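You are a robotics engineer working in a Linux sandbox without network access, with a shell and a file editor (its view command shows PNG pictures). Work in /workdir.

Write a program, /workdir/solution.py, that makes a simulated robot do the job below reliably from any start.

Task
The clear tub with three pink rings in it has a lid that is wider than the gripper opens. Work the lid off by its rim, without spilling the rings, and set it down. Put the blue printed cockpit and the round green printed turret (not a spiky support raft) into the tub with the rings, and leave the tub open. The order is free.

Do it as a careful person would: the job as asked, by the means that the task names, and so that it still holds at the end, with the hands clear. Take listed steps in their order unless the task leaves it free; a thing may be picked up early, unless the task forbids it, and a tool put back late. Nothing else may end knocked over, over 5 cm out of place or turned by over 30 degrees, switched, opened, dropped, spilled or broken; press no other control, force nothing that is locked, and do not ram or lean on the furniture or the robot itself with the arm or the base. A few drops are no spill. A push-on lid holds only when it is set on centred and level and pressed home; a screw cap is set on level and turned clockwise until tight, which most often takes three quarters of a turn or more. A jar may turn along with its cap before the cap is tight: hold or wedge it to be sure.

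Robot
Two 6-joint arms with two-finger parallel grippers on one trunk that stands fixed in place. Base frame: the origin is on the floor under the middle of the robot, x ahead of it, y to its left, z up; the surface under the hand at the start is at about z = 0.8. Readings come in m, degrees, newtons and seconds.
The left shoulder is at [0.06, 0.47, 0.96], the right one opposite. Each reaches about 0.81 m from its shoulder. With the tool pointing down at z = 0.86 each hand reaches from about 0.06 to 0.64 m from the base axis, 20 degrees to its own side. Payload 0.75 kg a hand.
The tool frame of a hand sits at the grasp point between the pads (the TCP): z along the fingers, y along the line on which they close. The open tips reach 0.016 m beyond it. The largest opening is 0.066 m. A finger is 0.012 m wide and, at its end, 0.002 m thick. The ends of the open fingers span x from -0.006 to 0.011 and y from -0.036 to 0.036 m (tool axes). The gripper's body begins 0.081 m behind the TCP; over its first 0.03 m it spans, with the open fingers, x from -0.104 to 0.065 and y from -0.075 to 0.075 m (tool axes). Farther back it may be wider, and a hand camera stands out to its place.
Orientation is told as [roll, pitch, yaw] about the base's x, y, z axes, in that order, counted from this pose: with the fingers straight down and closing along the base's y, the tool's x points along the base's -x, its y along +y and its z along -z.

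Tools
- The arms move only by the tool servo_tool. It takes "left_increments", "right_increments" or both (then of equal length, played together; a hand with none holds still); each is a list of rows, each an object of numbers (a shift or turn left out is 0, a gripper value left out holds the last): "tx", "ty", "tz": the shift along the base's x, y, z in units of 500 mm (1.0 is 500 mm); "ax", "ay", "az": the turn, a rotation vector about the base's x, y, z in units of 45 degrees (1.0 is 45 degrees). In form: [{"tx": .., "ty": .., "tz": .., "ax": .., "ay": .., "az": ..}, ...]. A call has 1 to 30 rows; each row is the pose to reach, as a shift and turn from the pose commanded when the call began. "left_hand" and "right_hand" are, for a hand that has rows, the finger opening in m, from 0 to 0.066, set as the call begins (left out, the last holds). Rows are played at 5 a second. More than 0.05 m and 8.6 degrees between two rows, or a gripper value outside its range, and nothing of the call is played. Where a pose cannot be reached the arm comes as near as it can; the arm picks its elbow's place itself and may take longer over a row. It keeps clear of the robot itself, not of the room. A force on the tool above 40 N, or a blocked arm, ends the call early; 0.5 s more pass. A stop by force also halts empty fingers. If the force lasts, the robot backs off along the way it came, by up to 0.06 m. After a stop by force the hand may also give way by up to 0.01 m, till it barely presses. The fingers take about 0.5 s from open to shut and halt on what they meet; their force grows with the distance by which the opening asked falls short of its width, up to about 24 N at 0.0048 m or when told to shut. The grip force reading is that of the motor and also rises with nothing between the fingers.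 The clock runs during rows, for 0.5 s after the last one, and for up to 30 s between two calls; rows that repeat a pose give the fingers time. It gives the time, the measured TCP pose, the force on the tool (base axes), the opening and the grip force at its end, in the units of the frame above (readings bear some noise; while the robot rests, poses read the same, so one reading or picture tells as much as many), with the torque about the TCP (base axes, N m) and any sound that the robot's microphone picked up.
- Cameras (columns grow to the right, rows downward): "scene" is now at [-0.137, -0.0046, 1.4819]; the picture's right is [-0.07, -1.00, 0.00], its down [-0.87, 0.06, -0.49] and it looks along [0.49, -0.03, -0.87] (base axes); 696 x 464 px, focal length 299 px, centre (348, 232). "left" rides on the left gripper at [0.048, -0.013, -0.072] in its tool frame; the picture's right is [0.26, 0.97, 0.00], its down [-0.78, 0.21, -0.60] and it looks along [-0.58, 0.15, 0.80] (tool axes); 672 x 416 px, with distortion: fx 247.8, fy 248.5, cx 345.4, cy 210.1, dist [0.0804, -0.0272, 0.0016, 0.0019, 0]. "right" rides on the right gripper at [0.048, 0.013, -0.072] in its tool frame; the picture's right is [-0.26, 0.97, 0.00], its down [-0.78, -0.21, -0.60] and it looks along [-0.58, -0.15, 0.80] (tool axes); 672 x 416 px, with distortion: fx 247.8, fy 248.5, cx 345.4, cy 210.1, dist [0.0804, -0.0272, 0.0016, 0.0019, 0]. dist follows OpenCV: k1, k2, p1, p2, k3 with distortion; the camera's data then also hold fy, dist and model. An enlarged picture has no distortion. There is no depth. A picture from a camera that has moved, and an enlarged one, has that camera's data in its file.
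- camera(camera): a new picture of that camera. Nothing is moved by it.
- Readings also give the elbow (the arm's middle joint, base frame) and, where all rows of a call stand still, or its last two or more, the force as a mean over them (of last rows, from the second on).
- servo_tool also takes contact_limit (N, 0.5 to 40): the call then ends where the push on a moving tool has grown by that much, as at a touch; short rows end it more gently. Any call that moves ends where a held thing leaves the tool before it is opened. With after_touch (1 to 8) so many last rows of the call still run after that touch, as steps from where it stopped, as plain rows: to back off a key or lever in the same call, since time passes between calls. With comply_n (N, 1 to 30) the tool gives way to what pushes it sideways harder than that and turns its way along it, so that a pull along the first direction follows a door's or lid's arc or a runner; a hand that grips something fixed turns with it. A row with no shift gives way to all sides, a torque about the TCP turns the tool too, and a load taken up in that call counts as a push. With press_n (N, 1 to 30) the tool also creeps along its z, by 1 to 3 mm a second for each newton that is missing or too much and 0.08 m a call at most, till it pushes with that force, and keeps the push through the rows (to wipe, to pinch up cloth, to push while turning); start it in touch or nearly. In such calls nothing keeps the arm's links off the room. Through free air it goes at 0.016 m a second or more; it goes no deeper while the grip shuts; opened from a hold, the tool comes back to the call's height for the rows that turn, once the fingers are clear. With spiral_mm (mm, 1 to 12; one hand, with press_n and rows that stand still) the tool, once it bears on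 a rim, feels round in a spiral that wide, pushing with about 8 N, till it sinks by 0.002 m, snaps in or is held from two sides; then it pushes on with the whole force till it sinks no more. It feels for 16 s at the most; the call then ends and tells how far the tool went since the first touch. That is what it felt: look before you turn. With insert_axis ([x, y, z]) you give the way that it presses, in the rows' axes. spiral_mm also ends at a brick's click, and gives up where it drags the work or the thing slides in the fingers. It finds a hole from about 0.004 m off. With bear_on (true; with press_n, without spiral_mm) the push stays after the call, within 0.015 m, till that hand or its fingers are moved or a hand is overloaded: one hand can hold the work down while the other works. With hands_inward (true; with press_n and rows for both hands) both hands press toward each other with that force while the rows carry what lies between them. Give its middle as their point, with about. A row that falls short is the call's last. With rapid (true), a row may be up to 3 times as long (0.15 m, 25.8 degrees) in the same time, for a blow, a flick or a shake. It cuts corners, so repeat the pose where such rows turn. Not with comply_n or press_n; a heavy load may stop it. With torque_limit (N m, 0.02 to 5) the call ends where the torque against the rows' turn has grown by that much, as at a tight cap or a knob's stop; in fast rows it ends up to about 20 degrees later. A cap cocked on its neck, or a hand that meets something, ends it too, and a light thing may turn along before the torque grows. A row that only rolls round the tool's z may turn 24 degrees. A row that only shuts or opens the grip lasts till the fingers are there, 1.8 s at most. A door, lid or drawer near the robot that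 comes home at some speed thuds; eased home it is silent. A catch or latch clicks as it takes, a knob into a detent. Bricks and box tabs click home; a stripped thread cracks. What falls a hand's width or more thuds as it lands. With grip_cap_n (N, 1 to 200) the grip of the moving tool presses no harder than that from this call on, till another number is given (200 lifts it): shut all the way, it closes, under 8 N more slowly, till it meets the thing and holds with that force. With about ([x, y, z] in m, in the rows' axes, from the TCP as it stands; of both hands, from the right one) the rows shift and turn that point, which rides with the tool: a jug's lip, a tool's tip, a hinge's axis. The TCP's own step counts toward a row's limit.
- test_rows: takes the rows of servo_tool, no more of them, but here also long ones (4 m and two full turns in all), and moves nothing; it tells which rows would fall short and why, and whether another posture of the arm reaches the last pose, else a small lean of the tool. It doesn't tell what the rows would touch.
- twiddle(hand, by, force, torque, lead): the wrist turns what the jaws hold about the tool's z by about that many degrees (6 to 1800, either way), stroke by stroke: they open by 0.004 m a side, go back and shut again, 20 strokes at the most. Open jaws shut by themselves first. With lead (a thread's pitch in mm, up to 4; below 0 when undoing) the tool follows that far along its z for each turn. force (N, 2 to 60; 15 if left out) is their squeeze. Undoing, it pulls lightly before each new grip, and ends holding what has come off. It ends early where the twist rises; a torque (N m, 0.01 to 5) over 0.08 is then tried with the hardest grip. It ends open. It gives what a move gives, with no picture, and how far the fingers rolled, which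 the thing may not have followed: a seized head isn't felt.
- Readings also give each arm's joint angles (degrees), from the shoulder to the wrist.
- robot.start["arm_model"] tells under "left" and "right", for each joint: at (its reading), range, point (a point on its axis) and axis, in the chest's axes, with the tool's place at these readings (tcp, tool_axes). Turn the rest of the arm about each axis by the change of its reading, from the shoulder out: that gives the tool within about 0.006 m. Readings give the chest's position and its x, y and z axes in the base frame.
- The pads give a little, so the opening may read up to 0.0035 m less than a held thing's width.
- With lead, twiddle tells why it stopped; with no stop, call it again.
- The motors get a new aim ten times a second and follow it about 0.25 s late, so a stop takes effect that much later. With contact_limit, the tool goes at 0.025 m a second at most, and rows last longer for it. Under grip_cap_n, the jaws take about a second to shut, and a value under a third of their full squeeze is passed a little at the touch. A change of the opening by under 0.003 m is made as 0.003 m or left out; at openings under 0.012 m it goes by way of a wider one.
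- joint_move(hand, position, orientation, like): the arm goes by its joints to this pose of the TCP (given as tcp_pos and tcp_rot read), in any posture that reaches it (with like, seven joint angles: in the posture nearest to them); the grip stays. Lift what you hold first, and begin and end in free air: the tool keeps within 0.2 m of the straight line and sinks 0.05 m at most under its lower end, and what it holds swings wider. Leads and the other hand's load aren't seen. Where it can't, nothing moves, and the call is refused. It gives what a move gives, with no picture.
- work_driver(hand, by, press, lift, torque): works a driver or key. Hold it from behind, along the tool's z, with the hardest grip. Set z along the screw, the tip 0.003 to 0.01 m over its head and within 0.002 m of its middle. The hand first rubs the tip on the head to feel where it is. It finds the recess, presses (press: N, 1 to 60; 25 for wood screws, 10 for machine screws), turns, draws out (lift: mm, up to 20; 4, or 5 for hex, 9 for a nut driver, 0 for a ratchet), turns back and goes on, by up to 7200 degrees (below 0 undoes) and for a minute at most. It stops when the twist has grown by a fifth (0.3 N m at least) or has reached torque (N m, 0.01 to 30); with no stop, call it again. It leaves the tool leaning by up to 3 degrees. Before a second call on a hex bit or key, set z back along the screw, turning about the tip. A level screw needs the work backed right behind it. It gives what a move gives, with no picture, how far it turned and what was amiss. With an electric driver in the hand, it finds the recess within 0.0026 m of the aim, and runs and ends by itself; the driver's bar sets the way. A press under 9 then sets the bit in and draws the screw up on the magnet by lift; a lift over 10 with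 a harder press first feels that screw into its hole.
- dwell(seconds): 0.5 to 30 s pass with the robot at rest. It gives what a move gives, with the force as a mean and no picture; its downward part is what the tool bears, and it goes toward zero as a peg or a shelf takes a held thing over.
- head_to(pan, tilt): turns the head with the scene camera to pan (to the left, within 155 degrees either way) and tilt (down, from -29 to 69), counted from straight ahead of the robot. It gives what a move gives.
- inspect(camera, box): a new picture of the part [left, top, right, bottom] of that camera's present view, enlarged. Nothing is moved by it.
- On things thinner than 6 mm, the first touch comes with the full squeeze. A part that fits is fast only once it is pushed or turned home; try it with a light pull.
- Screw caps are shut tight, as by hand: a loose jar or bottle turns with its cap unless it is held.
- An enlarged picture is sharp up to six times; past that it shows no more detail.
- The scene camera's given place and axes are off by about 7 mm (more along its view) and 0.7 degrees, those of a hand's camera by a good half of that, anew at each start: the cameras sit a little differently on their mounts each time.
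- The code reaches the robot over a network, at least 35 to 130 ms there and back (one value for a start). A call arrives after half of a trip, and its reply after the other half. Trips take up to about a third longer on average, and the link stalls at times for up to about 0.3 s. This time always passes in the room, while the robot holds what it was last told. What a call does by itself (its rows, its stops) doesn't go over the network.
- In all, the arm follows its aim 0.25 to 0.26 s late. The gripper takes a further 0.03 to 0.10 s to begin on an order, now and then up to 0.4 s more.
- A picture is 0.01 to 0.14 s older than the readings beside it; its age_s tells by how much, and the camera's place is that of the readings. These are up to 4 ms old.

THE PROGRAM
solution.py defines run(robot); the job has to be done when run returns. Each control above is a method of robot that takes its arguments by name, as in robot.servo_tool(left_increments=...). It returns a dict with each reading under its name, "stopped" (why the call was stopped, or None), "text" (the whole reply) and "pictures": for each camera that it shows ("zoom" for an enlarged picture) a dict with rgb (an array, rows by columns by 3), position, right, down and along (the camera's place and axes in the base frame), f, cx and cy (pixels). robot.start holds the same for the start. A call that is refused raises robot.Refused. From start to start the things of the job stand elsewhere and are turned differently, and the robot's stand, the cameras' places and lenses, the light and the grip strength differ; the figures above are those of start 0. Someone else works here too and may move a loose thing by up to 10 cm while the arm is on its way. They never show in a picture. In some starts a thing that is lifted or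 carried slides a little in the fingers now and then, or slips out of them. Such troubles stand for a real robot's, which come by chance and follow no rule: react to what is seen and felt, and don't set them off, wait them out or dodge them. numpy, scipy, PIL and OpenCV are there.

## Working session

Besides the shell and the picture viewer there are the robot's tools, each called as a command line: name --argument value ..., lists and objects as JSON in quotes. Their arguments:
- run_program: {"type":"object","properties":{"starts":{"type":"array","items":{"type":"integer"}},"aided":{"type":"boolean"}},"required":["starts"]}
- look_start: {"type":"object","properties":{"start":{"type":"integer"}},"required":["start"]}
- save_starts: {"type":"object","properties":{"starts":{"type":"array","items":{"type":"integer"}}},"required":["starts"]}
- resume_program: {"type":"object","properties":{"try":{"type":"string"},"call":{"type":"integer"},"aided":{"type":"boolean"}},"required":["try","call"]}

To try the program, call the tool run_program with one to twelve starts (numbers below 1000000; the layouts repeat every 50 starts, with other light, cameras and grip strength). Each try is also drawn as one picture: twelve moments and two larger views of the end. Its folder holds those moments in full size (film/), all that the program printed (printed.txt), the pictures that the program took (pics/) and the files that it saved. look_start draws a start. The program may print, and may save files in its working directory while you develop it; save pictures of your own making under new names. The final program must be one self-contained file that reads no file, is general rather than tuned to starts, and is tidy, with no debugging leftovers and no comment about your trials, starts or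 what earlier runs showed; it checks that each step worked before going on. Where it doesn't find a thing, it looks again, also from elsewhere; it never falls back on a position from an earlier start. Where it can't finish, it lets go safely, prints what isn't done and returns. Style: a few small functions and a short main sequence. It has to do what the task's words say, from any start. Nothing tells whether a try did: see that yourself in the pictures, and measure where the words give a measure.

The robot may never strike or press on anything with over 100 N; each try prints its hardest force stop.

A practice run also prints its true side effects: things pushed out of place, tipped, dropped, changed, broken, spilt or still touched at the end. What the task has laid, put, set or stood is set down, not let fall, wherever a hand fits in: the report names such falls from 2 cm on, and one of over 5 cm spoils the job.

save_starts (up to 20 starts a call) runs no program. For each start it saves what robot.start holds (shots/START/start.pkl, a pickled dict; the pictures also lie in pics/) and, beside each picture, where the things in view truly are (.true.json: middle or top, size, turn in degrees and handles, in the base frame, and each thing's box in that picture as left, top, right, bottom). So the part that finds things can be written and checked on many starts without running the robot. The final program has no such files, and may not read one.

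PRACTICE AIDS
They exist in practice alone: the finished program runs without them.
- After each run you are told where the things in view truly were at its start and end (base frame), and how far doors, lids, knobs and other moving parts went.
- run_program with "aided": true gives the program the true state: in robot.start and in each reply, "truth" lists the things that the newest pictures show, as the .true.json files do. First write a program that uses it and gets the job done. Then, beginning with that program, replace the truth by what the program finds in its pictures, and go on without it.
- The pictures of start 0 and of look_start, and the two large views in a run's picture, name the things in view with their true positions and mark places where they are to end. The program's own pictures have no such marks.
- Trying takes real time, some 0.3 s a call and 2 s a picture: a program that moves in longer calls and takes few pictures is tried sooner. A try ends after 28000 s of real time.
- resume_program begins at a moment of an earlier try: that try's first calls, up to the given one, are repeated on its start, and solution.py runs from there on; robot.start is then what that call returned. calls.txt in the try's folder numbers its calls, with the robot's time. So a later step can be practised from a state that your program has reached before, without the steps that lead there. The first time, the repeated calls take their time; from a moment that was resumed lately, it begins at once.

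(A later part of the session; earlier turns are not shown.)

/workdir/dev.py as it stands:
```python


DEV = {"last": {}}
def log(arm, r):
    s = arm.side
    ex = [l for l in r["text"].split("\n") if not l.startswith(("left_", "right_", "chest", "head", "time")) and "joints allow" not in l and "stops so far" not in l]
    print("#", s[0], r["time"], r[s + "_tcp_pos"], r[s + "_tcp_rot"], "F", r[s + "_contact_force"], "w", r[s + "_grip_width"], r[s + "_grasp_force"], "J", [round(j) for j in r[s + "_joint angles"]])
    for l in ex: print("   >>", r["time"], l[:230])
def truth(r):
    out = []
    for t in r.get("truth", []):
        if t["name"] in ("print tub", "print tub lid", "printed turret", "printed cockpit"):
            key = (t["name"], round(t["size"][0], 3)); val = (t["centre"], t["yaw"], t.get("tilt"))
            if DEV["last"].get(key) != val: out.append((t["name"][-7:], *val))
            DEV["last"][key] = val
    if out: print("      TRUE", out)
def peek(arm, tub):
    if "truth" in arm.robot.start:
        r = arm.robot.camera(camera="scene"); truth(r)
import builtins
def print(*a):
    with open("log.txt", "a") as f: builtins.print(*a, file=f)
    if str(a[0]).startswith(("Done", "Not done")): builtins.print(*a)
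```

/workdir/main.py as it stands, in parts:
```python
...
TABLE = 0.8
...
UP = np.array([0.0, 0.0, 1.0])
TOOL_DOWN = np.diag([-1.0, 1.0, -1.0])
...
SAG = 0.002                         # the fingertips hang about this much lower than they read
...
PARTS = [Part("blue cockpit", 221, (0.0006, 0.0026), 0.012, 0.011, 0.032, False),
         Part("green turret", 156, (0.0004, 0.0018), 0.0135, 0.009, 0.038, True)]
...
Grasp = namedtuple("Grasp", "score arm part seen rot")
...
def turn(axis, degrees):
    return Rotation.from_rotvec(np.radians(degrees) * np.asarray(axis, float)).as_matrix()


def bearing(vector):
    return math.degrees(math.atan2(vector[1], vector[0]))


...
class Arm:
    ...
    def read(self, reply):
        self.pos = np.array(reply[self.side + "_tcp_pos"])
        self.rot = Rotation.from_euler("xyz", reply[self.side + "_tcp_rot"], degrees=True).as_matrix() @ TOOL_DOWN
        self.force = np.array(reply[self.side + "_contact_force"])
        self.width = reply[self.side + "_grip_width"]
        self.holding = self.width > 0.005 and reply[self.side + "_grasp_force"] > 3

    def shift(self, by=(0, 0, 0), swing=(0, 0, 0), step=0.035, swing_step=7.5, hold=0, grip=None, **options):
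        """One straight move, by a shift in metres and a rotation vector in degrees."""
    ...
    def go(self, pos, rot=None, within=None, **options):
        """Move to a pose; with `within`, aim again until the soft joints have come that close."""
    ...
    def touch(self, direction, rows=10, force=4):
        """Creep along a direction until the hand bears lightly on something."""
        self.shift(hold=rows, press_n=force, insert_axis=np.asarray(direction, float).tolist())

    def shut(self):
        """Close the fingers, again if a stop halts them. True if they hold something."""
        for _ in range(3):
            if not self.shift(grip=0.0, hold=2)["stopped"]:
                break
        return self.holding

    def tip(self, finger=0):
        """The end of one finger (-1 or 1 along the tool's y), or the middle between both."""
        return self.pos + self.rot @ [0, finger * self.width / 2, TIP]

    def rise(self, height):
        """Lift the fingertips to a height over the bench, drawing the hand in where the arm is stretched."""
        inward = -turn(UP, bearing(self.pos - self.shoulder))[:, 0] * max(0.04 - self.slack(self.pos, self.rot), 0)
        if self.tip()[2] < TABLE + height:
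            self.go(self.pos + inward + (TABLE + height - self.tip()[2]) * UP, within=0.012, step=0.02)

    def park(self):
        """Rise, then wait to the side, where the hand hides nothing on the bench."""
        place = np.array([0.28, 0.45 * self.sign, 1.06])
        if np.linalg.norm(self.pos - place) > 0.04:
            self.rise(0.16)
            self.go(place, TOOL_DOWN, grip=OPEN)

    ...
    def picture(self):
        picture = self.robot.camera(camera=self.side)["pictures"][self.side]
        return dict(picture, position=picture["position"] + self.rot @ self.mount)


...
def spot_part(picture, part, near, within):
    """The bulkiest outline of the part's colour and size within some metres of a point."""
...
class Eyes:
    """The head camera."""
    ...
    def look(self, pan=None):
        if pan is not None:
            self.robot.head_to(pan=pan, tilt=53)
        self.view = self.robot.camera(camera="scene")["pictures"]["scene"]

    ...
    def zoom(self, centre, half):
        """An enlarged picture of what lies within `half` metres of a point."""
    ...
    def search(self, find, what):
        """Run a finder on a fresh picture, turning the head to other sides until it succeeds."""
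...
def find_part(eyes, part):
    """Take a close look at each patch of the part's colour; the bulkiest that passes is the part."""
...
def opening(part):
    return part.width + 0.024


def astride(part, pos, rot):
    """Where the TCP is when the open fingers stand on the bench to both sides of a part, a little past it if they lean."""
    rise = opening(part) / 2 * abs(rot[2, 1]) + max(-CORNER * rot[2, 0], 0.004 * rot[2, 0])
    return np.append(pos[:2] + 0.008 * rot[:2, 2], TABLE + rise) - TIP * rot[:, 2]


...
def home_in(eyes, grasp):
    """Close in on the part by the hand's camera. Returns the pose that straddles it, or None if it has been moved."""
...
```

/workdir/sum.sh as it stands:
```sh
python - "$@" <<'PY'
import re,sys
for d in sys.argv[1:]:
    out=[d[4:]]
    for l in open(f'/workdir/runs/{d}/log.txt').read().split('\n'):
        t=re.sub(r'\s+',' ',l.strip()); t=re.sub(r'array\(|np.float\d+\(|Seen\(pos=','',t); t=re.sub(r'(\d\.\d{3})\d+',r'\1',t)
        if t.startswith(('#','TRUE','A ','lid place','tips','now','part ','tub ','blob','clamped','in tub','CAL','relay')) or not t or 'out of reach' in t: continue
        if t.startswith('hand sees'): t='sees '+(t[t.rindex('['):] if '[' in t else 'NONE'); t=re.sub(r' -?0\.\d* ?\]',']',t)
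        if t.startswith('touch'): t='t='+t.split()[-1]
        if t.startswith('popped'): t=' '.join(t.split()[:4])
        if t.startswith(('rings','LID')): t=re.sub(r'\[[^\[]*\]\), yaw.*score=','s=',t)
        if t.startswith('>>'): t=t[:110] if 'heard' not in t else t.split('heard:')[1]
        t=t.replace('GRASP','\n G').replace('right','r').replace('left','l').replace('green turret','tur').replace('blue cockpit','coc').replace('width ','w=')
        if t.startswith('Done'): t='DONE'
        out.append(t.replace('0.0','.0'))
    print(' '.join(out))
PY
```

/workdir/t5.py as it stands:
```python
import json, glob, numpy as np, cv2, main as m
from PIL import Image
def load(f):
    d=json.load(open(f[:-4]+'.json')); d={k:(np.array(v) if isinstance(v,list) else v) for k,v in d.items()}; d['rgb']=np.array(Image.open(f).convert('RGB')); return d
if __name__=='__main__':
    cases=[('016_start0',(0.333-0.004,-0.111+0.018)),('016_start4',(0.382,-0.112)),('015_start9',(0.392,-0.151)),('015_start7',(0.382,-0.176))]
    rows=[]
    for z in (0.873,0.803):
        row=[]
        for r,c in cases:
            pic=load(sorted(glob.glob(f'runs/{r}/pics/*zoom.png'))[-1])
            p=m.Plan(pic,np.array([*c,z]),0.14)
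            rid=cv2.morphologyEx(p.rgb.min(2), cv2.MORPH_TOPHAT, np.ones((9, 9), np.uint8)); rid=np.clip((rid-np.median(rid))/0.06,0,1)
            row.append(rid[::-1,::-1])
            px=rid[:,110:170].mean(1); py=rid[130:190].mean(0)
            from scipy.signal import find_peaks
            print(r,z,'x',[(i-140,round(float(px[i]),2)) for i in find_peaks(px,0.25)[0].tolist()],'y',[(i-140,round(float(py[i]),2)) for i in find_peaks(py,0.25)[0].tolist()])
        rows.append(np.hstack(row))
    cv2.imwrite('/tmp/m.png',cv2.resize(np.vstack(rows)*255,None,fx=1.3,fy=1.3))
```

run_program --starts '[58,13,8,63,10,108]' --aided true

```text
start 58: the program ran to its end; ended at 416 s after 390 calls; force stops 2, the hardest at 40 N; side effects: none; picture: runs/024_start58/film.png
truly, at the start (base frame, m): print tub middle [0.38, -0.2, 0.836], turned -90.0 degrees; printed cockpit middle [0.352, 0.168, 0.812], turned -38.0 degrees; printed turret middle [0.562, 0.015, 0.814], turned -23.0 degrees; print tub lid middle [0.38, -0.2, 0.87], turned -90.0 degrees; printed collar middle [0.343, -0.253, 0.825], turned -91.0 degrees; printed collar middle [0.343, -0.201, 0.825], turned -91.0 degrees; support raft middle [0.535, -0.425, 0.812], turned -50.0 degrees; printed hull middle [0.6, -0.33, 0.815], turned -90.0 degrees; printed collar middle [0.344, -0.149, 0.825], turned -91.0 degrees; plastic scraper middle [0.598, -0.16, 0.803], turned -15.0 degrees; support raft middle [0.535, 0.105, 0.81], turned -110.0 degrees; beaker middle [0.64, -0.5, 0.845], turned -90.0 degrees; masking tape middle [0.54, -0.575, 0.809], turned -90.0 degrees; turret print middle [0.64, 0.032, 0.921], turned -90.0 degrees; sanding block middle [0.704, -0.22, 0.815],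 turned -90.0 degrees; cockpit print middle [0.64, -0.03, 0.918], turned -90.0 degrees
truly, at the end (base frame, m): print tub middle [0.379, -0.2, 0.836], turned -91.0 degrees; printed cockpit middle [0.417, -0.237, 0.815], turned -84.0 degrees; printed turret middle [0.405, -0.179, 0.817], turned -55.0 degrees; print tub lid middle [0.384, -0.427, 0.805], turned -93.0 degrees; printed collar middle [0.34, -0.252, 0.825], turned -92.0 degrees; printed collar middle [0.342, -0.201, 0.825], turned -92.0 degrees; support raft middle [0.535, -0.425, 0.812], turned -50.0 degrees; masking tape middle [0.54, -0.575, 0.809], turned -90.0 degrees; printed collar middle [0.344, -0.149, 0.825], turned -92.0 degrees; printed collar middle [0.57, 0.56, 0.813], turned -50.0 degrees; printed hull middle [0.6, -0.33, 0.815], turned -90.0 degrees; beaker middle [0.64, -0.5, 0.845], turned -90.0 degrees; sponge middle [0.56, -0.66, 0.816]
truly, parts that move: kitchen scale tare button slides from 0 (shut) to 2 (open) mm: -0 at the start, -0 to -0 on the way, -0 at the end; stirrer knob turns from 0 (shut) to 180 (open) degrees: 0 at the start, 0 to 0 on the way, 0 at the end
Done: the lid is off and set down, and the cockpit and the turret are in the tub.

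start 13: the program ran to its end; ended at 296 s after 279 calls; force stops 0; side effects: none; picture: runs/024_start13/film.png
truly, at the start (base frame, m): print tub middle [0.43, -0.1, 0.836], turned -90.0 degrees; printed cockpit middle [0.546, 0.071, 0.812], turned 169.0 degrees; printed turret middle [0.603, 0.046, 0.814], turned 112.0 degrees; print tub lid middle [0.43, -0.1, 0.87], turned -90.0 degrees; printed collar middle [0.393, -0.153, 0.825], turned -91.0 degrees; printed collar middle [0.393, -0.101, 0.825], turned -91.0 degrees; printed collar middle [0.394, -0.049, 0.825], turned -91.0 degrees; support raft middle [0.585, -0.325, 0.812], turned -50.0 degrees; printed hull middle [0.65, -0.23, 0.815], turned -90.0 degrees; support raft middle [0.585, 0.205, 0.81], turned -110.0 degrees; plastic scraper middle [0.648, -0.059, 0.803], turned -15.0 degrees; cockpit print middle [0.69, 0.07, 0.918], turned -90.0 degrees; turret print middle [0.69, 0.132, 0.921], turned -90.0 degrees
truly, at the end (base frame, m): print tub middle [0.429, -0.1, 0.836], turned -90.0 degrees; printed cockpit middle [0.451, -0.075, 0.815], turned 97.0 degrees; printed turret middle [0.457, -0.125, 0.817], turned 89.0 degrees; print tub lid middle [0.437, -0.331, 0.805], turned -88.0 degrees; masking tape middle [0.59, -0.475, 0.809], turned -90.0 degrees; printed collar middle [0.391, -0.154, 0.825], turned -91.0 degrees; support raft middle [0.585, -0.325, 0.812], turned -50.0 degrees; sponge middle [0.61, -0.56, 0.816]
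truly, parts that move: kitchen scale tare button slides from 0 (shut) to 2 (open) mm: -0 at the start, -0 to -0 on the way, -0 at the end; stirrer knob turns from 0 (shut) to 180 (open) degrees: 0 at the start, 0 to 0 on the way, 0 at the end
Done: the lid is off and set down, and the cockpit and the turret are in the tub.

start 8: the program ran to its end; ended at 340 s after 296 calls; force stops 0; side effects: none; picture: runs/024_start8/film.png
truly, at the start (base frame, m): print tub middle [0.38, -0.2, 0.836], turned -90.0 degrees; printed cockpit middle [0.352, 0.168, 0.812], turned -38.0 degrees; printed turret middle [0.562, 0.015, 0.814], turned -23.0 degrees; print tub lid middle [0.38, -0.2, 0.87], turned -90.0 degrees; printed collar middle [0.343, -0.253, 0.825], turned -91.0 degrees; printed collar middle [0.343, -0.201, 0.825], turned -91.0 degrees; printed collar middle [0.344, -0.149, 0.825], turned -91.0 degrees; support raft middle [0.535, 0.105, 0.81], turned -110.0 degrees; printed hull middle [0.6, -0.33, 0.815], turned -90.0 degrees; support raft middle [0.535, -0.425, 0.812], turned -50.0 degrees; turret print middle [0.64, 0.032, 0.921], turned -90.0 degrees; plastic scraper middle [0.598, -0.16, 0.803], turned -15.0 degrees; cockpit print middle [0.64, -0.03, 0.918], turned -90.0 degrees; loaded build plate middle [0.64, 0.0, 0.856], turned -90.0 degrees; printed cockpit middle [0.62, 0.21, 0.814], turned -70.0 degrees; sanding block middle [0.704, -0.22, 0.815], turned -90.0 degrees
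truly, at the end (base frame, m): print tub middle [0.378, -0.198, 0.836], turned -89.0 degrees; printed cockpit middle [0.404, -0.228, 0.815], turned 102.0 degrees; printed turret middle [0.411, -0.179, 0.817], turned -161.0 degrees; print tub lid middle [0.393, -0.427, 0.805], turned -89.0 degrees; printed collar middle [0.341, -0.253, 0.825], turned -90.0 degrees; printed collar middle [0.341, -0.201, 0.825], turned -90.0 degrees; support raft middle [0.535, -0.425, 0.812], turned -50.0 degrees; masking tape middle [0.54, -0.575, 0.809], turned -90.0 degrees; printed collar middle [0.341, -0.148, 0.825], turned -90.0 degrees; printed collar middle [0.57, 0.56, 0.813], turned -50.0 degrees; beaker middle [0.64, -0.5, 0.845], turned -90.0 degrees; printed hull middle [0.6, -0.33, 0.815], turned -90.0 degrees; sponge middle [0.56, -0.66, 0.816]
truly, parts that move: kitchen scale tare button slides from 0 (shut) to 2 (open) mm: -0 at the start, -0 to -0 on the way, -0 at the end; stirrer knob turns from 0 (shut) to 180 (open) degrees: 0 at the start, 0 to 0 on the way, 0 at the end
Done: the lid is off and set down, and the cockpit and the turret are in the tub.

start 63: the program ran to its end; ended at 733 s after 684 calls; force stops 0; side effects: none; picture: runs/024_start63/film.png
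truly, at the start (base frame, m): print tub middle [0.43, -0.1, 0.836], turned -90.0 degrees; printed cockpit middle [0.546, 0.071, 0.812], turned 169.0 degrees; printed turret middle [0.603, 0.046, 0.814], turned 112.0 degrees; print tub lid middle [0.43, -0.1, 0.87], turned -90.0 degrees; printed collar middle [0.394, -0.049, 0.825], turned -91.0 degrees; printed collar middle [0.393, -0.153, 0.825], turned -91.0 degrees; printed collar middle [0.393, -0.101, 0.825], turned -91.0 degrees; support raft middle [0.585, 0.205, 0.81], turned -110.0 degrees; support raft middle [0.585, -0.325, 0.812], turned -50.0 degrees; cockpit print middle [0.69, 0.07, 0.918], turned -90.0 degrees; turret print middle [0.69, 0.132, 0.921], turned -90.0 degrees
truly, at the end (base frame, m): print tub middle [0.463, -0.15, 0.836], turned -89.0 degrees; printed cockpit middle [0.495, -0.172, 0.815], turned 98.0 degrees; printed turret middle [0.62, -0.011, 0.814], turned 69.0 degrees; print tub lid middle [0.437, -0.346, 0.805], turned -86.0 degrees; printed collar middle [0.435, -0.199, 0.825], turned -92.0 degrees; masking tape middle [0.59, -0.475, 0.809], turned -90.0 degrees; support raft middle [0.585, -0.325, 0.812], turned -50.0 degrees; sponge middle [0.61, -0.56, 0.816]; printed collar middle [0.44, -0.141, 0.825], turned -94.0 degrees
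truly, parts that move: kitchen scale tare button slides from 0 (shut) to 2 (open) mm: -0 at the start, -0 to -0 on the way, -0 at the end; stirrer knob turns from 0 (shut) to 180 (open) degrees: 0 at the start, 0 to 0 on the way, 0 at the end
Not done: not in the tub: green turret

start 10: the program ran to its end; ended at 266 s after 241 calls; force stops 0; side effects: none; picture: runs/024_start10/film.png
truly, at the start (base frame, m): print tub middle [0.43, -0.2, 0.836], turned -90.0 degrees; printed cockpit middle [0.336, 0.071, 0.812], turned -162.0 degrees; printed turret middle [0.557, -0.052, 0.814], turned -82.0 degrees; printed collar middle [0.394, -0.149, 0.825], turned -91.0 degrees; print tub lid middle [0.43, -0.2, 0.87], turned -90.0 degrees; printed collar middle [0.393, -0.201, 0.825], turned -91.0 degrees; printed collar middle [0.393, -0.253, 0.825], turned -91.0 degrees; support raft middle [0.585, 0.105, 0.81], turned -110.0 degrees; turret print middle [0.69, 0.032, 0.921], turned -90.0 degrees; cockpit print middle [0.69, -0.03, 0.918], turned -90.0 degrees; loaded build plate middle [0.69, 0.0, 0.856], turned -90.0 degrees
truly, at the end (base frame, m): print tub middle [0.433, -0.193, 0.836], turned -91.0 degrees; printed cockpit middle [0.461, -0.22, 0.815], turned 93.0 degrees; printed turret middle [0.464, -0.168, 0.817], turned -126.0 degrees; print tub lid middle [0.424, -0.434, 0.805], turned -91.0 degrees; printed collar middle [0.395, -0.246, 0.825], turned -91.0 degrees; printed collar middle [0.397, -0.194, 0.825], turned -91.0 degrees; support raft middle [0.585, -0.425, 0.812], turned -50.0 degrees; printed collar middle [0.398, -0.141, 0.825], turned -92.0 degrees; masking tape middle [0.59, -0.575, 0.809], turned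 -90.0 degrees
truly, parts that move: kitchen scale tare button slides from 0 (shut) to 2 (open) mm: -0 at the start, -0 to -0 on the way, -0 at the end; stirrer knob turns from 0 (shut) to 180 (open) degrees: 0 at the start, 0 to 0 on the way, 0 at the end
Done: the lid is off and set down, and the cockpit and the turret are in the tub.

start 108: the program ran to its end; ended at 400 s after 363 calls; force stops 2, the hardest at 40 N; side effects: none; picture: runs/024_start108/film.png
truly, at the start (base frame, m): print tub middle [0.38, -0.2, 0.836], turned -90.0 degrees; printed cockpit middle [0.352, 0.168, 0.812], turned -38.0 degrees; printed turret middle [0.562, 0.015, 0.814], turned -23.0 degrees; print tub lid middle [0.38, -0.2, 0.87], turned -90.0 degrees; printed collar middle [0.343, -0.201, 0.825], turned -91.0 degrees; printed collar middle [0.343, -0.253, 0.825], turned -91.0 degrees; printed collar middle [0.344, -0.149, 0.825], turned -91.0 degrees; support raft middle [0.535, 0.105, 0.81], turned -110.0 degrees; turret print middle [0.64, 0.032, 0.921], turned -90.0 degrees; cockpit print middle [0.64, -0.03, 0.918], turned -90.0 degrees; loaded build plate middle [0.64, 0.0, 0.856], turned -90.0 degrees
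truly, at the end (base frame, m): print tub middle [0.382, -0.199, 0.836], turned -90.0 degrees; printed cockpit middle [0.411, -0.222, 0.815], turned 97.0 degrees; printed turret middle [0.41, -0.168, 0.817], turned 98.0 degrees; print tub lid middle [0.39, -0.423, 0.805], turned -89.0 degrees; printed collar middle [0.344, -0.251, 0.825], turned -91.0 degrees; support raft middle [0.535, -0.425, 0.812], turned -50.0 degrees; printed collar middle [0.345, -0.2, 0.825], turned -91.0 degrees; masking tape middle [0.54, -0.575, 0.809], turned -90.0 degrees; printed collar middle [0.346, -0.148, 0.825], turned -91.0 degrees; printed collar middle [0.57, 0.56, 0.813], turned -50.0 degrees; beaker middle [0.64, -0.5, 0.845], turned -90.0 degrees; printed hull middle [0.6, -0.33, 0.815], turned -90.0 degrees; sponge middle [0.56, -0.66, 0.816]
truly, parts that move: kitchen scale tare button slides from 0 (shut) to 2 (open) mm: -0 at the start, -0 to -0 on the way, -0 at the end; stirrer knob turns from 0 (shut) to 180 (open) degrees: 0 at the start, 0 to 0 on the way, 0 at the end
Done: the lid is off and set down, and the cockpit and the turret are in the tub.
```

```bash
cd /workdir; ./sum.sh $(ls runs | grep ^024)
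```

```text
start10  pop popped True toe 4.5 rings [-.003 .008] LID 0.364 [0. .024 0. ] .0 
 G r coc -.009 [0.329 .076] 20 109 head [-0. -0.] sees [ .009 -.019] sees [-.000 -.001] t=-.001 miss .007 .000 t=-.000 miss -.002 .002 w=.031 over tub 0.26 [0. .001] .0 put r .015 
 G r tur -.018 [ 0.546 -.046] 20 41 head [-0. -0.] sees [ .004 -.014] sees [-.000 .000] t=.005 miss -.001 .003 w=.028 
 G r tur -.018 [ 0.548 -.046] 20 41 head [ 0. -0.] sees [ .004 -.014] sees [.000 .001] t=.005 miss -.002 .003 w=.028 
 G r tur -.019 [ 0.549 -.047] 20 41 head [ 0. -0.] sees [ .005 -.014] sees [-.000 .000] t=.004 miss -.002 .002 w=.029 over tub 0.27 [.001 .002] .0 put r .014 DONE
start108  pop popped True toe 4.5 rings [-.003 .005] LID 0.395 [.009 .037 0. ] 1.0 
 G l coc .019 [0.351 0.171] 0 -126 head [ 0. -0.] sees [ .006 -.008] sees [-.000 .001] t=.001 miss .000 -.002 w=.030 put l .004 
 G r coc .018 [ 0.325 -.027] 0 -63 head [-0. .001] sees [-.016 .004] sees [ .005 -.002] t=.006 miss .001 .005 w=.031 over tub 0.25 [0. .002] -1.0 put r .008 
 G r tur -.031 [0.564 .018] 44 44 head None sees [ .000 -.025] sees [.009 .001] t=.008 miss -.003 .002 w=.0 
 G l tur -.028 [0.573 .028] 36 -41 head [ 0. -0.] sees [-.000 -.017] sees [-.001 .001] >> 227.9 stopped in row 3 (l hand): the force on the tool passed its limit at 40 N (the readings are from a >> 229.7 stopped in row 2 (l hand): the force on the tool passed its limit at 40 N (the readings are from a t=.023 
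 G r tur -.039 [0.573 .028] 44 44 head None sees [ .000 -.025] sees [.008 .001] t=.008 miss -.002 .001 w=.0 
 G r tur -.047 [0.571 .045] 44 135 head None sees [ .004 -.023] sees [.004 .001] t=.005 miss -.002 -.006 t=.005 miss .002 -.000 w=.0 
 G l tur -.025 [0.573 .058] 32 -39 head [-0. 0.] sees [-.001 -.016] sees [-.001 .001] t=.006 miss .001 -.000 w=.035 put l .009 
 G r tur .015 [ 0.312 -.029] 0 0 head [ 0. -0.] sees [-.018 .000] sees [ .005 -.003] t=.005 miss .003 -.002 w=.0 
 G r tur .018 [ 0.344 -.024] 0 -62 head [-0. -0.] sees [-.015 .003] sees [ .004 -.003] t=.006 miss .003 .003 w=.033 over tub 0.24 [-.001 .001] .0 put r .009 DONE
start13  pop popped True toe 4.5 rings [-.003 .002] LID 0.313 [.002 .025 0. ] 1.5 
 G l tur -.019 [0.614 .045] 44 -38 head [0. 0.] sees [-.025 .003] sees [ .001 -.005] t=.000 miss None .001 t=.000 miss .023 .001 t=.000 miss -.018 .004 w=.035 put l .006 
 G r tur -.004 [0.337 .048] 4 -13 head [0. 0.] sees [-.021 .012] sees [ .001 -.005] t=.003 miss .008 -.003 t=.003 miss -.000 -.001 w=.036 over tub 0.33 [0. 0.] .0 put r .007 
 G l coc -.005 [0.556 .07 ] 16 -110 head [-0. -0.] sees [-.006 .010] sees [-.003 -.001] t=-.001 miss .002 .002 w=.029 put l .013 
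 G r coc -.011 [0.338 .042] 8 121 head [ 0. -0.] sees [-.019 .013] sees [ .004 -.010] t=.007 miss -.005 -.002 w=.030 over tub 0.32 [0. 0.] .0 put r .008 DONE
start58  pop popped True toe 4.5 rings [-.003 .012] LID 0.368 [.007 .031 0. ] -2.5 
 G l coc .019 [0.352 0.16 ] 0 -127 head [-0. -0.] sees [.005 .002] sees [-.001 .002] t=.001 miss -.001 -.003 w=.030 put l .004 
 G r coc .017 [ 0.317 -.025] 0 117 head [-0. -0.] sees [-.012 .006] sees [ .005 -.004] t=.005 miss -.006 -.004 t=.005 miss -.000 .002 w=.030 over tub 0.24 [0. 0.] .0 put r .008 
 G r tur -.029 [0.563 .005] 40 43 head None sees [ .000 -.009] sees [.005 .000] t=.007 miss -.002 -.000 w=.0 
 G r tur -.035 [0.572 .015] 44 43 head None sees [ .002 -.013] sees [.009 .004] t=.007 miss -.007 .002 t=.007 miss -.008 -.001 t=.007 miss -.003 -.001 w=.0 
 G l tur -.027 [0.572 .027] 36 -41 head [-.002 -.003] sees [ .001 -.002] sees [-.002 .000] >> 267.5 stopped in row 1 (l hand): the force on the tool passed its limit at 40 N (the readings are from a t=.013 miss -.010 -.000 t=.022 
 G r tur -.037 [0.571 .027] 44 44 head None sees [ .003 -.013] sees [.007 .002] t=.007 miss -.005 .002 w=.0 
 G r tur -.049 [0.569 .049] 44 136 head None sees [ .008 -.009] sees [.001 .002] t=.005 miss -.001 -.005 >> 333.1 stopped in row 9 (r hand): the force on the tool passed its limit at 40 N (the readings are from  t=.005 miss -.001 .000 w=.0 
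 G l tur -.011 [0.569 .069] 32 -38 head [-.003 -.001] sees [ .000 -.001] sees [-.002 .000] t=.006 miss -.004 -.001 w=.035 put l .015 
 G r tur .019 [ 0.307 -.019] 0 16 head [0. 0.] sees [-.017 .010] sees [ .005 -.005] t=.007 miss .001 -.003 w=.032 over tub 0.24 [0. 0.] -0.5 put r .007 DONE
start63 popped False toe 4.5  pop  snap popped False toe 1.5 popped False toe 7.5 popped False toe -1.5 popped False toe 4.5 popped False toe 1.5 popped False toe 7.5 popped False toe -1.5  pop popped True toe 4.5 rings [-.006 .001] LID 0.334 [-.057 .03 0. ] 5.0 
 G l coc -.012 [0.537 .078] 16 -110 head [-0. -0.] sees [.014 .008] sees [-.001 .001] t=-.001 miss .003 .002 w=.029 put l .012 
 G r coc .002 [0.336 .005] 0 118 head [-.001 .001] sees [-.005 .006] sees [ .003 -.005] t=.005 miss -.012 .001 t=.005 miss -.004 .002 w=.030 over tub 0.29 [.001 0. ] .0 put r .011 
 G l tur -.022 [0.592 .045] 40 -39 head [-.001 -0. ] sees [-.001 .002] sees [-.003 -.000] t=.0 miss .007 -.005 t=.000 miss .001 .002 w=.0 
 G l tur -.029 [0.601 .034] 44 -39 head [ 0. -0.] sees [-.003 .001] sees [-.002 -.001] t=.000 miss .006 -.002 t=.000 miss -.000 .000 w=.0 
 G l tur -.032 [0.605 .022] 44 -39 head [-.001 -.001] sees [-.002 .001] sees [-.002 -.000] t=-.000 miss .007 -.004 t=.0 miss -.002 -.000 w=.0 
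 G l tur -.045 [0.609 .012] 44 -79 head [-.001 0. ] sees NONE 
 G l tur -.036 [0.609 .011] 44 -40 head [-0. -0.] sees [-.003 .002] sees [-.002 -.000] t=.0 miss .007 -.002 t=-.000 miss -.000 .001 w=.0 
 G r tur -.058 [ 0.61 -.011] 40 21 head None sees NONE 
 G r tur -.058 [ 0.61 -.01] 40 21 head None sees NONE 
 G r tur -.063 [ 0.61 -.01] 40 59 head None sees NONE 
 G r tur -.043 [ 0.607 -.013] 40 40 head None sees NONE 
 G r tur -.043 [ 0.608 -.013] 40 40 head None sees NONE Not done: not in the tub: tur
start8  pop popped True toe 4.5 rings [-.004 .007] LID 0.438 [.011 .03 0. ] 1.0 
 G l coc .019 [0.344 0.166] 0 -127 head [-0. -0.] sees [ .011 -.004] sees [-.001 .001] t=.001 miss .000 -.003 w=.031 put l .003 
 G r coc .016 [ 0.312 -.025] 0 -65 head [-.003 .005] sees [-.01 .006] sees [ .004 -.002] t=.006 miss -.000 .004 w=.032 over tub 0.27 [0. .001] .0 put r .009 
 G r tur -.029 [0.554 .012] 40 44 head None sees [ .010 -.015] sees [.007 .002] t=.007 miss -.004 .000 w=.031 
 G r tur -.029 [0.554 .014] 40 44 head None sees [ .010 -.015] sees [.006 .002] t=.007 miss -.001 .000 w=.0 
 G l tur -.026 [0.559 .038] 32 -41 head [-.002 -.002] sees [ .008 -.011] sees [-.002 .001] t=.010 miss -.004 -.001 w=.032 put l .025 
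 G r tur .016 [ 0.306 -.031] 0 91 head [-.004 0. ] sees [-.008 .002] sees [ .004 -.003] t=.006 miss -.006 -.004 t=.007 miss -.007 .001 t=.006 miss -.001 .002 w=.034 over tub 0.26 [0. 0.] 0.5 put r .006 DONE
```

```bash
cd /workdir && cat > t17.py <<'E'
# at-touch pictures (the last before each shut) with the grip result
import re, glob, sys, numpy as np, cv2, main as m
from t5 import load
tiles=[]
for run in sys.argv[1:]:
    L=open(f'runs/{run}/log.txt').read()
    pics={s:sorted(glob.glob(f'runs/{run}/pics/*_{s}.png'))[1:] for s in('left','right')}
    for blk in L.split('GRASP ')[1:]:
        side=blk.split()[0]; lean=blk.split('\n')[0].split()[-2]
        n=blk.count('hand sees')+blk.count('   miss'); ps=[pics[side].pop(0) for _ in range(n)]
        w=re.search(r'   width (\S+)',blk)
        if blk.split()[1]!='green' or not w: continue
        im=cv2.imread(ps[-1])[20:300,170:520].copy()
        cv2.putText(im,f"{run[9:]}{side[0]} lean{lean} w{w[1]} m{re.findall(r'   miss (.*)',blk)[-1]}",(3,272),0,0.5,(0,255,255),1); tiles.append(im)
while len(tiles)%5: tiles.append(tiles[0]*0)
cv2.imwrite('/tmp/a.png',np.vstack([np.hstack(tiles[i:i+5]) for i in range(0,min(len(tiles),20),5)]))
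E
python t17.py 024_start10 024_start108 024_start13 024_start8 024_start63
```

```text
(no output)
```

View /tmp/a.png

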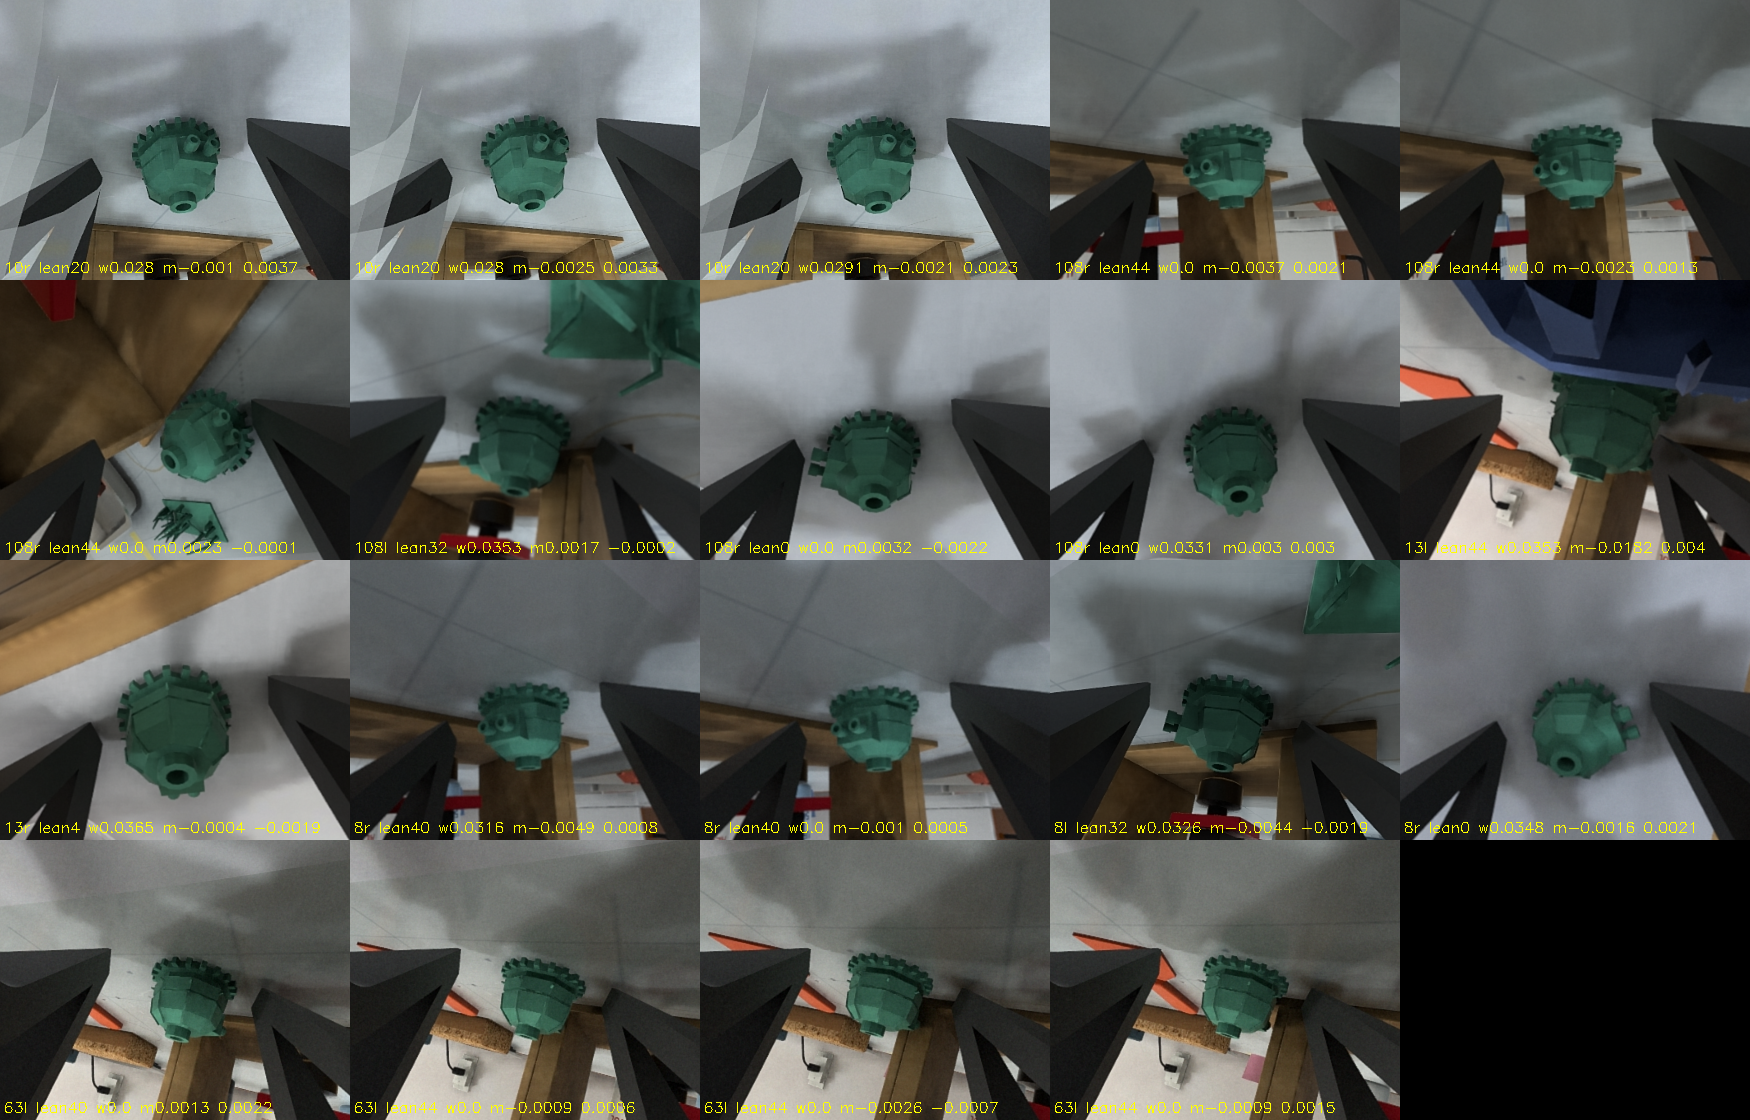

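```bash
cd /workdir && cat > x4.py <<'E'

def true_turret(robot):
    r=robot.camera(camera="scene")
    t=[t for t in r["truth"] if t["name"]=="printed turret"]
    return (np.array(t[0]["centre"]), t[0].get("tilt")) if t else (np.zeros(3),None)
def run(robot):
    s=[]
    left, right = Arm(robot, "left", s), Arm(robot, "right", s)
    eyes=Eyes(robot); left.park(); right.park(); eyes.look()
    part=PARTS[1]; arm=left
    seen=find_part(eyes,part); home=seen.pos.copy(); off=None
    print("RES mount",arm.mount.round(4))
    for lean,bias,lift in [(l,b,f) for l in (0,20,40) for f in (0.0,0.007) for b in ((18,12,6,0) if l else (12,6,0,-6))]:
        rot=arm.lean(seen.pos,lean)@turn(UP,bearing(seen.pos-arm.shoulder))@TOOL_DOWN
        ahead=np.cross(rot[:,1],UP)
        arm.rise(0.08)
        pose=home_in(eyes,Grasp(0,arm,part,seen,rot))
        if pose is None:
            arm.park(); eyes.look(); seen=find_part(eyes,part); print("RES lost"); continue
        pos,rot=pose
        aim = pos + SAG * UP - 0.02 * np.append(rot[:2, 2], 0)+0.001*bias*ahead
        arm.go(aim + 0.015 * UP, rot, step=0.01); arm.go(aim + 0.008 * UP, rot); arm.touch(-UP, 10)
        for k in range(3):
            felt = arm.pos[2] - pos[2]
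            sn = spot_part(arm.picture(), part._replace(core=0.01), np.append(arm.tip()[:2], TABLE + felt), 0.04)
            miss = ((pos if sn is None else astride(part, sn.pos, arm.rot)) - arm.pos) * [1, 1, 0]
            if np.linalg.norm(miss+0.001*bias*ahead) < 0.003 or k==2: break
            arm.go(arm.pos + miss+0.001*bias*ahead + 0.008 * UP, rot, within=0.003, step=0.008); arm.touch(-UP, 10)
        p0=arm.pos.copy(); t0=true_turret(robot)[0]
        if lift: arm.shift(lift * UP)
        p1=arm.pos.copy()
        held=arm.shut(); w=arm.width; p2=arm.pos.copy(); t1=true_turret(robot)[0]
        if held: arm.go(arm.pos+0.03*UP,rot,step=0.015)
        w2=arm.width; t2,tilt=true_turret(robot); p3=arm.pos.copy()
        print("RES lean",lean,"lift",lift,"bias",bias,"over",round(-1000*miss@ahead,1),"r",None if sn is None else round(1000*sn.score,1),"felt",round(felt*1000),"rose",round(1000*(p1-p0)[2],1),round(1000*(p2-p0)[2],1),"w",w,w2,"pushed",round(1000*(t1-t0)@ahead,1),"slip",round(1000*((p3-p2)[2]-(t2-t1)[2])),tilt)
        if arm.holding:
            arm.go(np.append((arm.pos+home-seen.pos)[:2],p2[2]+0.008),rot,within=0.004); arm.touch(-UP,8); arm.shift(0.004*UP,grip=opening(part),hold=2)
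        else: arm.shift(grip=opening(part),hold=2)
        arm.go(arm.pos-0.06*rot[:,2]+0.08*UP,rot)
        now=spot_part(eyes.zoom(seen.pos,0.13),part,seen.pos,0.11)
        if now is None:
            arm.park(); eyes.look(); now=find_part(eyes,part)
        seen=now
E
cat main.py dev.py x4.py > solution.py
grep -v "^#\|TRUE\|blob" runs/024_start63/log.txt | cut -c1-200 | sed -n 1,75p;  echo; grep -v "^#\|TRUE\|blob" runs/023_start63/log.txt | cut -c1-200 | sed -n 1,24p
```

```text
   tips [array([ 0.01133333, -0.033     ]), array([0.01127273, 0.03581818])]
   tips [array([0.008375, 0.029625]), array([ 0.00733333, -0.03983333])]
   tub Tub(pos=array([ 0.422, -0.1  ,  0.874]), yaw=np.float64(-1.5), score=np.float32(0.38856646), covered=True) Tub(pos=array([ 0.42 , -0.099,  0.874]), yaw=np.float64(-0.5), score=np.float32(0.3005
   lid place (np.float64(-5.551115123125783e-17), np.float64(-0.23))
   now Tub(pos=array([ 0.422, -0.1  ,  0.874]), yaw=np.float64(-1.5), score=np.float32(0.3885166), covered=True)
   now Tub(pos=array([ 0.422, -0.1  ,  0.874]), yaw=np.float64(-1.0), score=np.float32(0.32977894), covered=True)
   tips [array([ 0.41792795, -0.03004855]), array([ 0.47326128, -0.02721521])]
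   CAL left [0.0019 0.0079 0.0072] 4.7 -0.0006
   tips [array([ 0.40460149, -0.15275116]), array([ 0.336753  , -0.16078146])]
   CAL right [-0.0359  0.0074 -0.0178] 9.2 0.0022
   now Tub(pos=array([ 0.432, -0.099,  0.874]), yaw=np.float64(3.5), score=np.float32(0.42108545), covered=True)
   tub Tub(pos=array([ 0.432, -0.099,  0.874]), yaw=np.float64(3.5), score=np.float32(0.40939173), covered=True) Tub(pos=array([ 0.43 , -0.098,  0.874]), yaw=np.float64(2.5), score=np.float32(0.310110
   lid place (np.float64(-0.020000000000000046), np.float64(-0.23))
   now Tub(pos=array([ 0.432, -0.098,  0.874]), yaw=np.float64(3.5), score=np.float32(0.40725324), covered=True)
   now Tub(pos=array([ 0.432, -0.099,  0.874]), yaw=np.float64(3.5), score=np.float32(0.33065143), covered=True)
   tips [array([ 0.41993643, -0.03606587]), array([ 0.47551976, -0.03398253])]
   CAL left [0.0017 0.0083 0.0076] 3.7 -0.0004
   tips [array([ 0.52618782, -0.14784573]), array([ 0.45862721, -0.15672452])]
   CAL right [ 0.0337  0.016  -0.0194] 13.9 0.0022
   now Tub(pos=array([ 0.43 , -0.1  ,  0.874]), yaw=np.float64(2.0), score=np.float32(0.4205264), covered=True)
   A [ 0.461  -0.2006  0.8354] B [ 0.3963 -0.191   0.8393]
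   A [ 0.4603 -0.1993  0.8361] B [ 0.3959 -0.1896  0.8433]
   A [ 0.4593 -0.1967  0.8367] B [ 0.3955 -0.1874  0.8482]
   A [ 0.4598 -0.1948  0.8376] B [ 0.3969 -0.1855  0.8527]
   A [ 0.4593 -0.1931  0.8382] B [ 0.3975 -0.1838  0.857 ]
   A [ 0.4589 -0.1914  0.8385] B [ 0.3983 -0.1827  0.8611]
   A [ 0.4588 -0.1905  0.8388] B [ 0.3998 -0.1812  0.8651]
   A [ 0.4588 -0.189   0.8391] B [ 0.4015 -0.18    0.8689]
   popped False toe 4.5 A [ 0.4588 -0.189   0.8391] B [ 0.4015 -0.18    0.8689]
   >> 110.0 heard: pop
   >> 113.1 heard: snap
   A [ 0.4614 -0.2042  0.8389] B [ 0.3971 -0.1923  0.8424]
   A [ 0.4611 -0.2026  0.8388] B [ 0.3971 -0.1908  0.846 ]
   A [ 0.4613 -0.2008  0.8386] B [ 0.3979 -0.1888  0.8498]
   A [ 0.4607 -0.1987  0.8391] B [ 0.398  -0.187   0.8541]
   A [ 0.4608 -0.1973  0.8388] B [ 0.3992 -0.1854  0.8576]
   A [ 0.4604 -0.1955  0.839 ] B [ 0.4002 -0.1835  0.8618]
   A [ 0.4606 -0.1939  0.8389] B [ 0.4019 -0.1822  0.8651]
   A [ 0.4606 -0.1924  0.8382] B [ 0.4035 -0.1807  0.8681]
   popped False toe 1.5 A [ 0.4606 -0.1924  0.8382] B [ 0.4035 -0.1807  0.8681]
   A [ 0.4655 -0.201   0.8404] B [ 0.4005 -0.1957  0.8441]
   A [ 0.4654 -0.199   0.8408] B [ 0.4007 -0.1939  0.8479]
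   A [ 0.4653 -0.1971  0.8406] B [ 0.4012 -0.1921  0.8517]
   A [ 0.4653 -0.1956  0.8411] B [ 0.4019 -0.1904  0.8561]
   A [ 0.4647 -0.194   0.8413] B [ 0.4026 -0.1889  0.8604]
   A [ 0.4647 -0.1922  0.8414] B [ 0.4039 -0.187   0.8642]
   A [ 0.4646 -0.1913  0.8414] B [ 0.4052 -0.1862  0.8678]
   A [ 0.4644 -0.1898  0.8414] B [ 0.4068 -0.1847  0.8715]
   popped False toe 7.5 A [ 0.4644 -0.1898  0.8414] B [ 0.4068 -0.1847  0.8715]
   A [ 0.464  -0.2054  0.8369] B [ 0.4002 -0.1895  0.8405]
   A [ 0.4638 -0.2034  0.8369] B [ 0.4004 -0.1876  0.8441]
   A [ 0.4637 -0.2013  0.8371] B [ 0.4006 -0.1857  0.8482]
   A [ 0.4637 -0.1993  0.8369] B [ 0.4019 -0.1837  0.852 ]
   A [ 0.4634 -0.1971  0.8371] B [ 0.4026 -0.1815  0.8558]
   A [ 0.4631 -0.1954  0.8373] B [ 0.4036 -0.18    0.8599]
   A [ 0.463  -0.1941  0.8368] B [ 0.405  -0.1784  0.8628]
   A [ 0.4631 -0.1923  0.8371] B [ 0.4069 -0.1767  0.8665]
   A [ 0.4625 -0.1911  0.8365] B [ 0.4078 -0.1752  0.8695]
   popped False toe -1.5 A [ 0.4625 -0.1911  0.8365] B [ 0.4078 -0.1752  0.8695]
   tub Tub(pos=array([ 0.435, -0.107,  0.874]), yaw=np.float64(3.5), score=np.float32(0.40751156), covered=True) Tub(pos=array([ 0.433, -0.109,  0.874]), yaw=np.float64(4.0), score=np.float32(0.289747
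   lid place (np.float64(-0.03000000000000004), np.float64(-0.23))
   now Tub(pos=array([ 0.435, -0.107,  0.874]), yaw=np.float64(3.5), score=np.float32(0.4066422), covered=True)
   now Tub(pos=array([ 0.435, -0.108,  0.874]), yaw=np.float64(3.5), score=np.float32(0.35493875), covered=True)
   tips [array([ 0.422277  , -0.04570056]), array([ 0.47756271, -0.0415577 ])]
   CAL left [0.0009 0.0084 0.0077] 4.2 -0.0006
   tips [array([ 0.38920274, -0.17036053]), array([ 0.32295274, -0.17598553])]
   CAL right [-0.0373  0.0094 -0.0106] 15.3 0.0004
   now Tub(pos=array([ 0.435, -0.107,  0.874]), yaw=np.float64(3.5), score=np.float32(0.4325328), covered=True)
   A [ 0.4609 -0.2129  0.8322] B [ 0.3957 -0.2025  0.8352]
   A [ 0.4612 -0.2114  0.8342] B [ 0.3963 -0.201   0.8405]
   A [ 0.4613 -0.2096  0.836 ] B [ 0.3968 -0.1992  0.846 ]
   A [ 0.4614 -0.2079  0.8363] B [ 0.3976 -0.1978  0.8502]
   A [ 0.4619 -0.205   0.837 ] B [ 0.3994 -0.1941  0.8554]
   A [ 0.4628 -0.2031  0.837 ] B [ 0.4013 -0.1923  0.8586]
   A [ 0.4628 -0.2019  0.837 ] B [ 0.4028 -0.1909  0.8624]

   tub Seen(pos=array([ 0.422, -0.1  ,  0.874]), yaw=np.float64(-1.5), score=np.float32(0.3911254))
   lid place (np.float64(-5.551115123125783e-17), np.float64(-0.23))
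   tub Seen(pos=array([ 0.422, -0.1  ,  0.874]), yaw=np.float64(-1.5), score=np.float32(0.39274037))
   now Seen(pos=array([ 0.422, -0.1  ,  0.874]), yaw=np.float64(-1.5), score=np.float32(0.38778418))
   tips [array([ 0.41866145, -0.03068326]), array([ 0.47439478, -0.02781659])]
   CAL left [0.0017 0.0078 0.0074] 4.6 -0.0002
   tips [array([ 0.40732695, -0.15319716]), array([ 0.33832695, -0.16094716])]
   CAL right [-0.0351  0.0074 -0.0183] 8.8 0.0035
   now Seen(pos=array([ 0.421, -0.1  ,  0.874]), yaw=np.float64(-0.5), score=np.float32(0.32987735))
   clamped Seen(pos=array([ 0.428, -0.106,  0.874]), yaw=np.float64(-1.5), score=np.float32(0.41698295))
   A [ 0.4437 -0.2096  0.8366] B [ 0.3783 -0.2027  0.8403]
   A [ 0.4439 -0.2077  0.8372] B [ 0.379  -0.2007  0.845 ]
   A [ 0.4434 -0.2064  0.8378] B [ 0.3792 -0.1996  0.8495]
   A [ 0.4436 -0.205   0.837 ] B [ 0.3796 -0.1989  0.8518]
   >> 58.6 heard: pop
   A [ 0.442  -0.2038  0.8349] B [ 0.3791 -0.1973  0.8539]
   popped True toe 4.5 A [ 0.442  -0.2038  0.8349] B [ 0.3791 -0.1973  0.8539]
   tub Seen(pos=array([ 0.423, -0.095,  0.874]), yaw=np.float64(-1.0), score=np.float32(0.3031872))
   rings [-0.017  0.007] Seen(pos=array([ 0.423, -0.095,  0.874]), yaw=np.float64(-1.0), score=np.float32(0.3031872))
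   tub Seen(pos=array([ 0.403, -0.091,  0.874]), yaw=np.float64(-1.5), score=np.float32(0.13784362))
   LID 0.32486227 [0.    0.018 0.   ] 0.0 None
   tub Seen(pos=array([ 0.423, -0.096,  0.874]), yaw=np.float64(-1.0), score=np.float32(0.32532284))
   in tub [0, 0]
   part blue cockpit [Seen(pos=array([0.53700787, 0.07022131, 0.811     ]), yaw=76.94937073730935, score=np.float32(0.023772098))]
```

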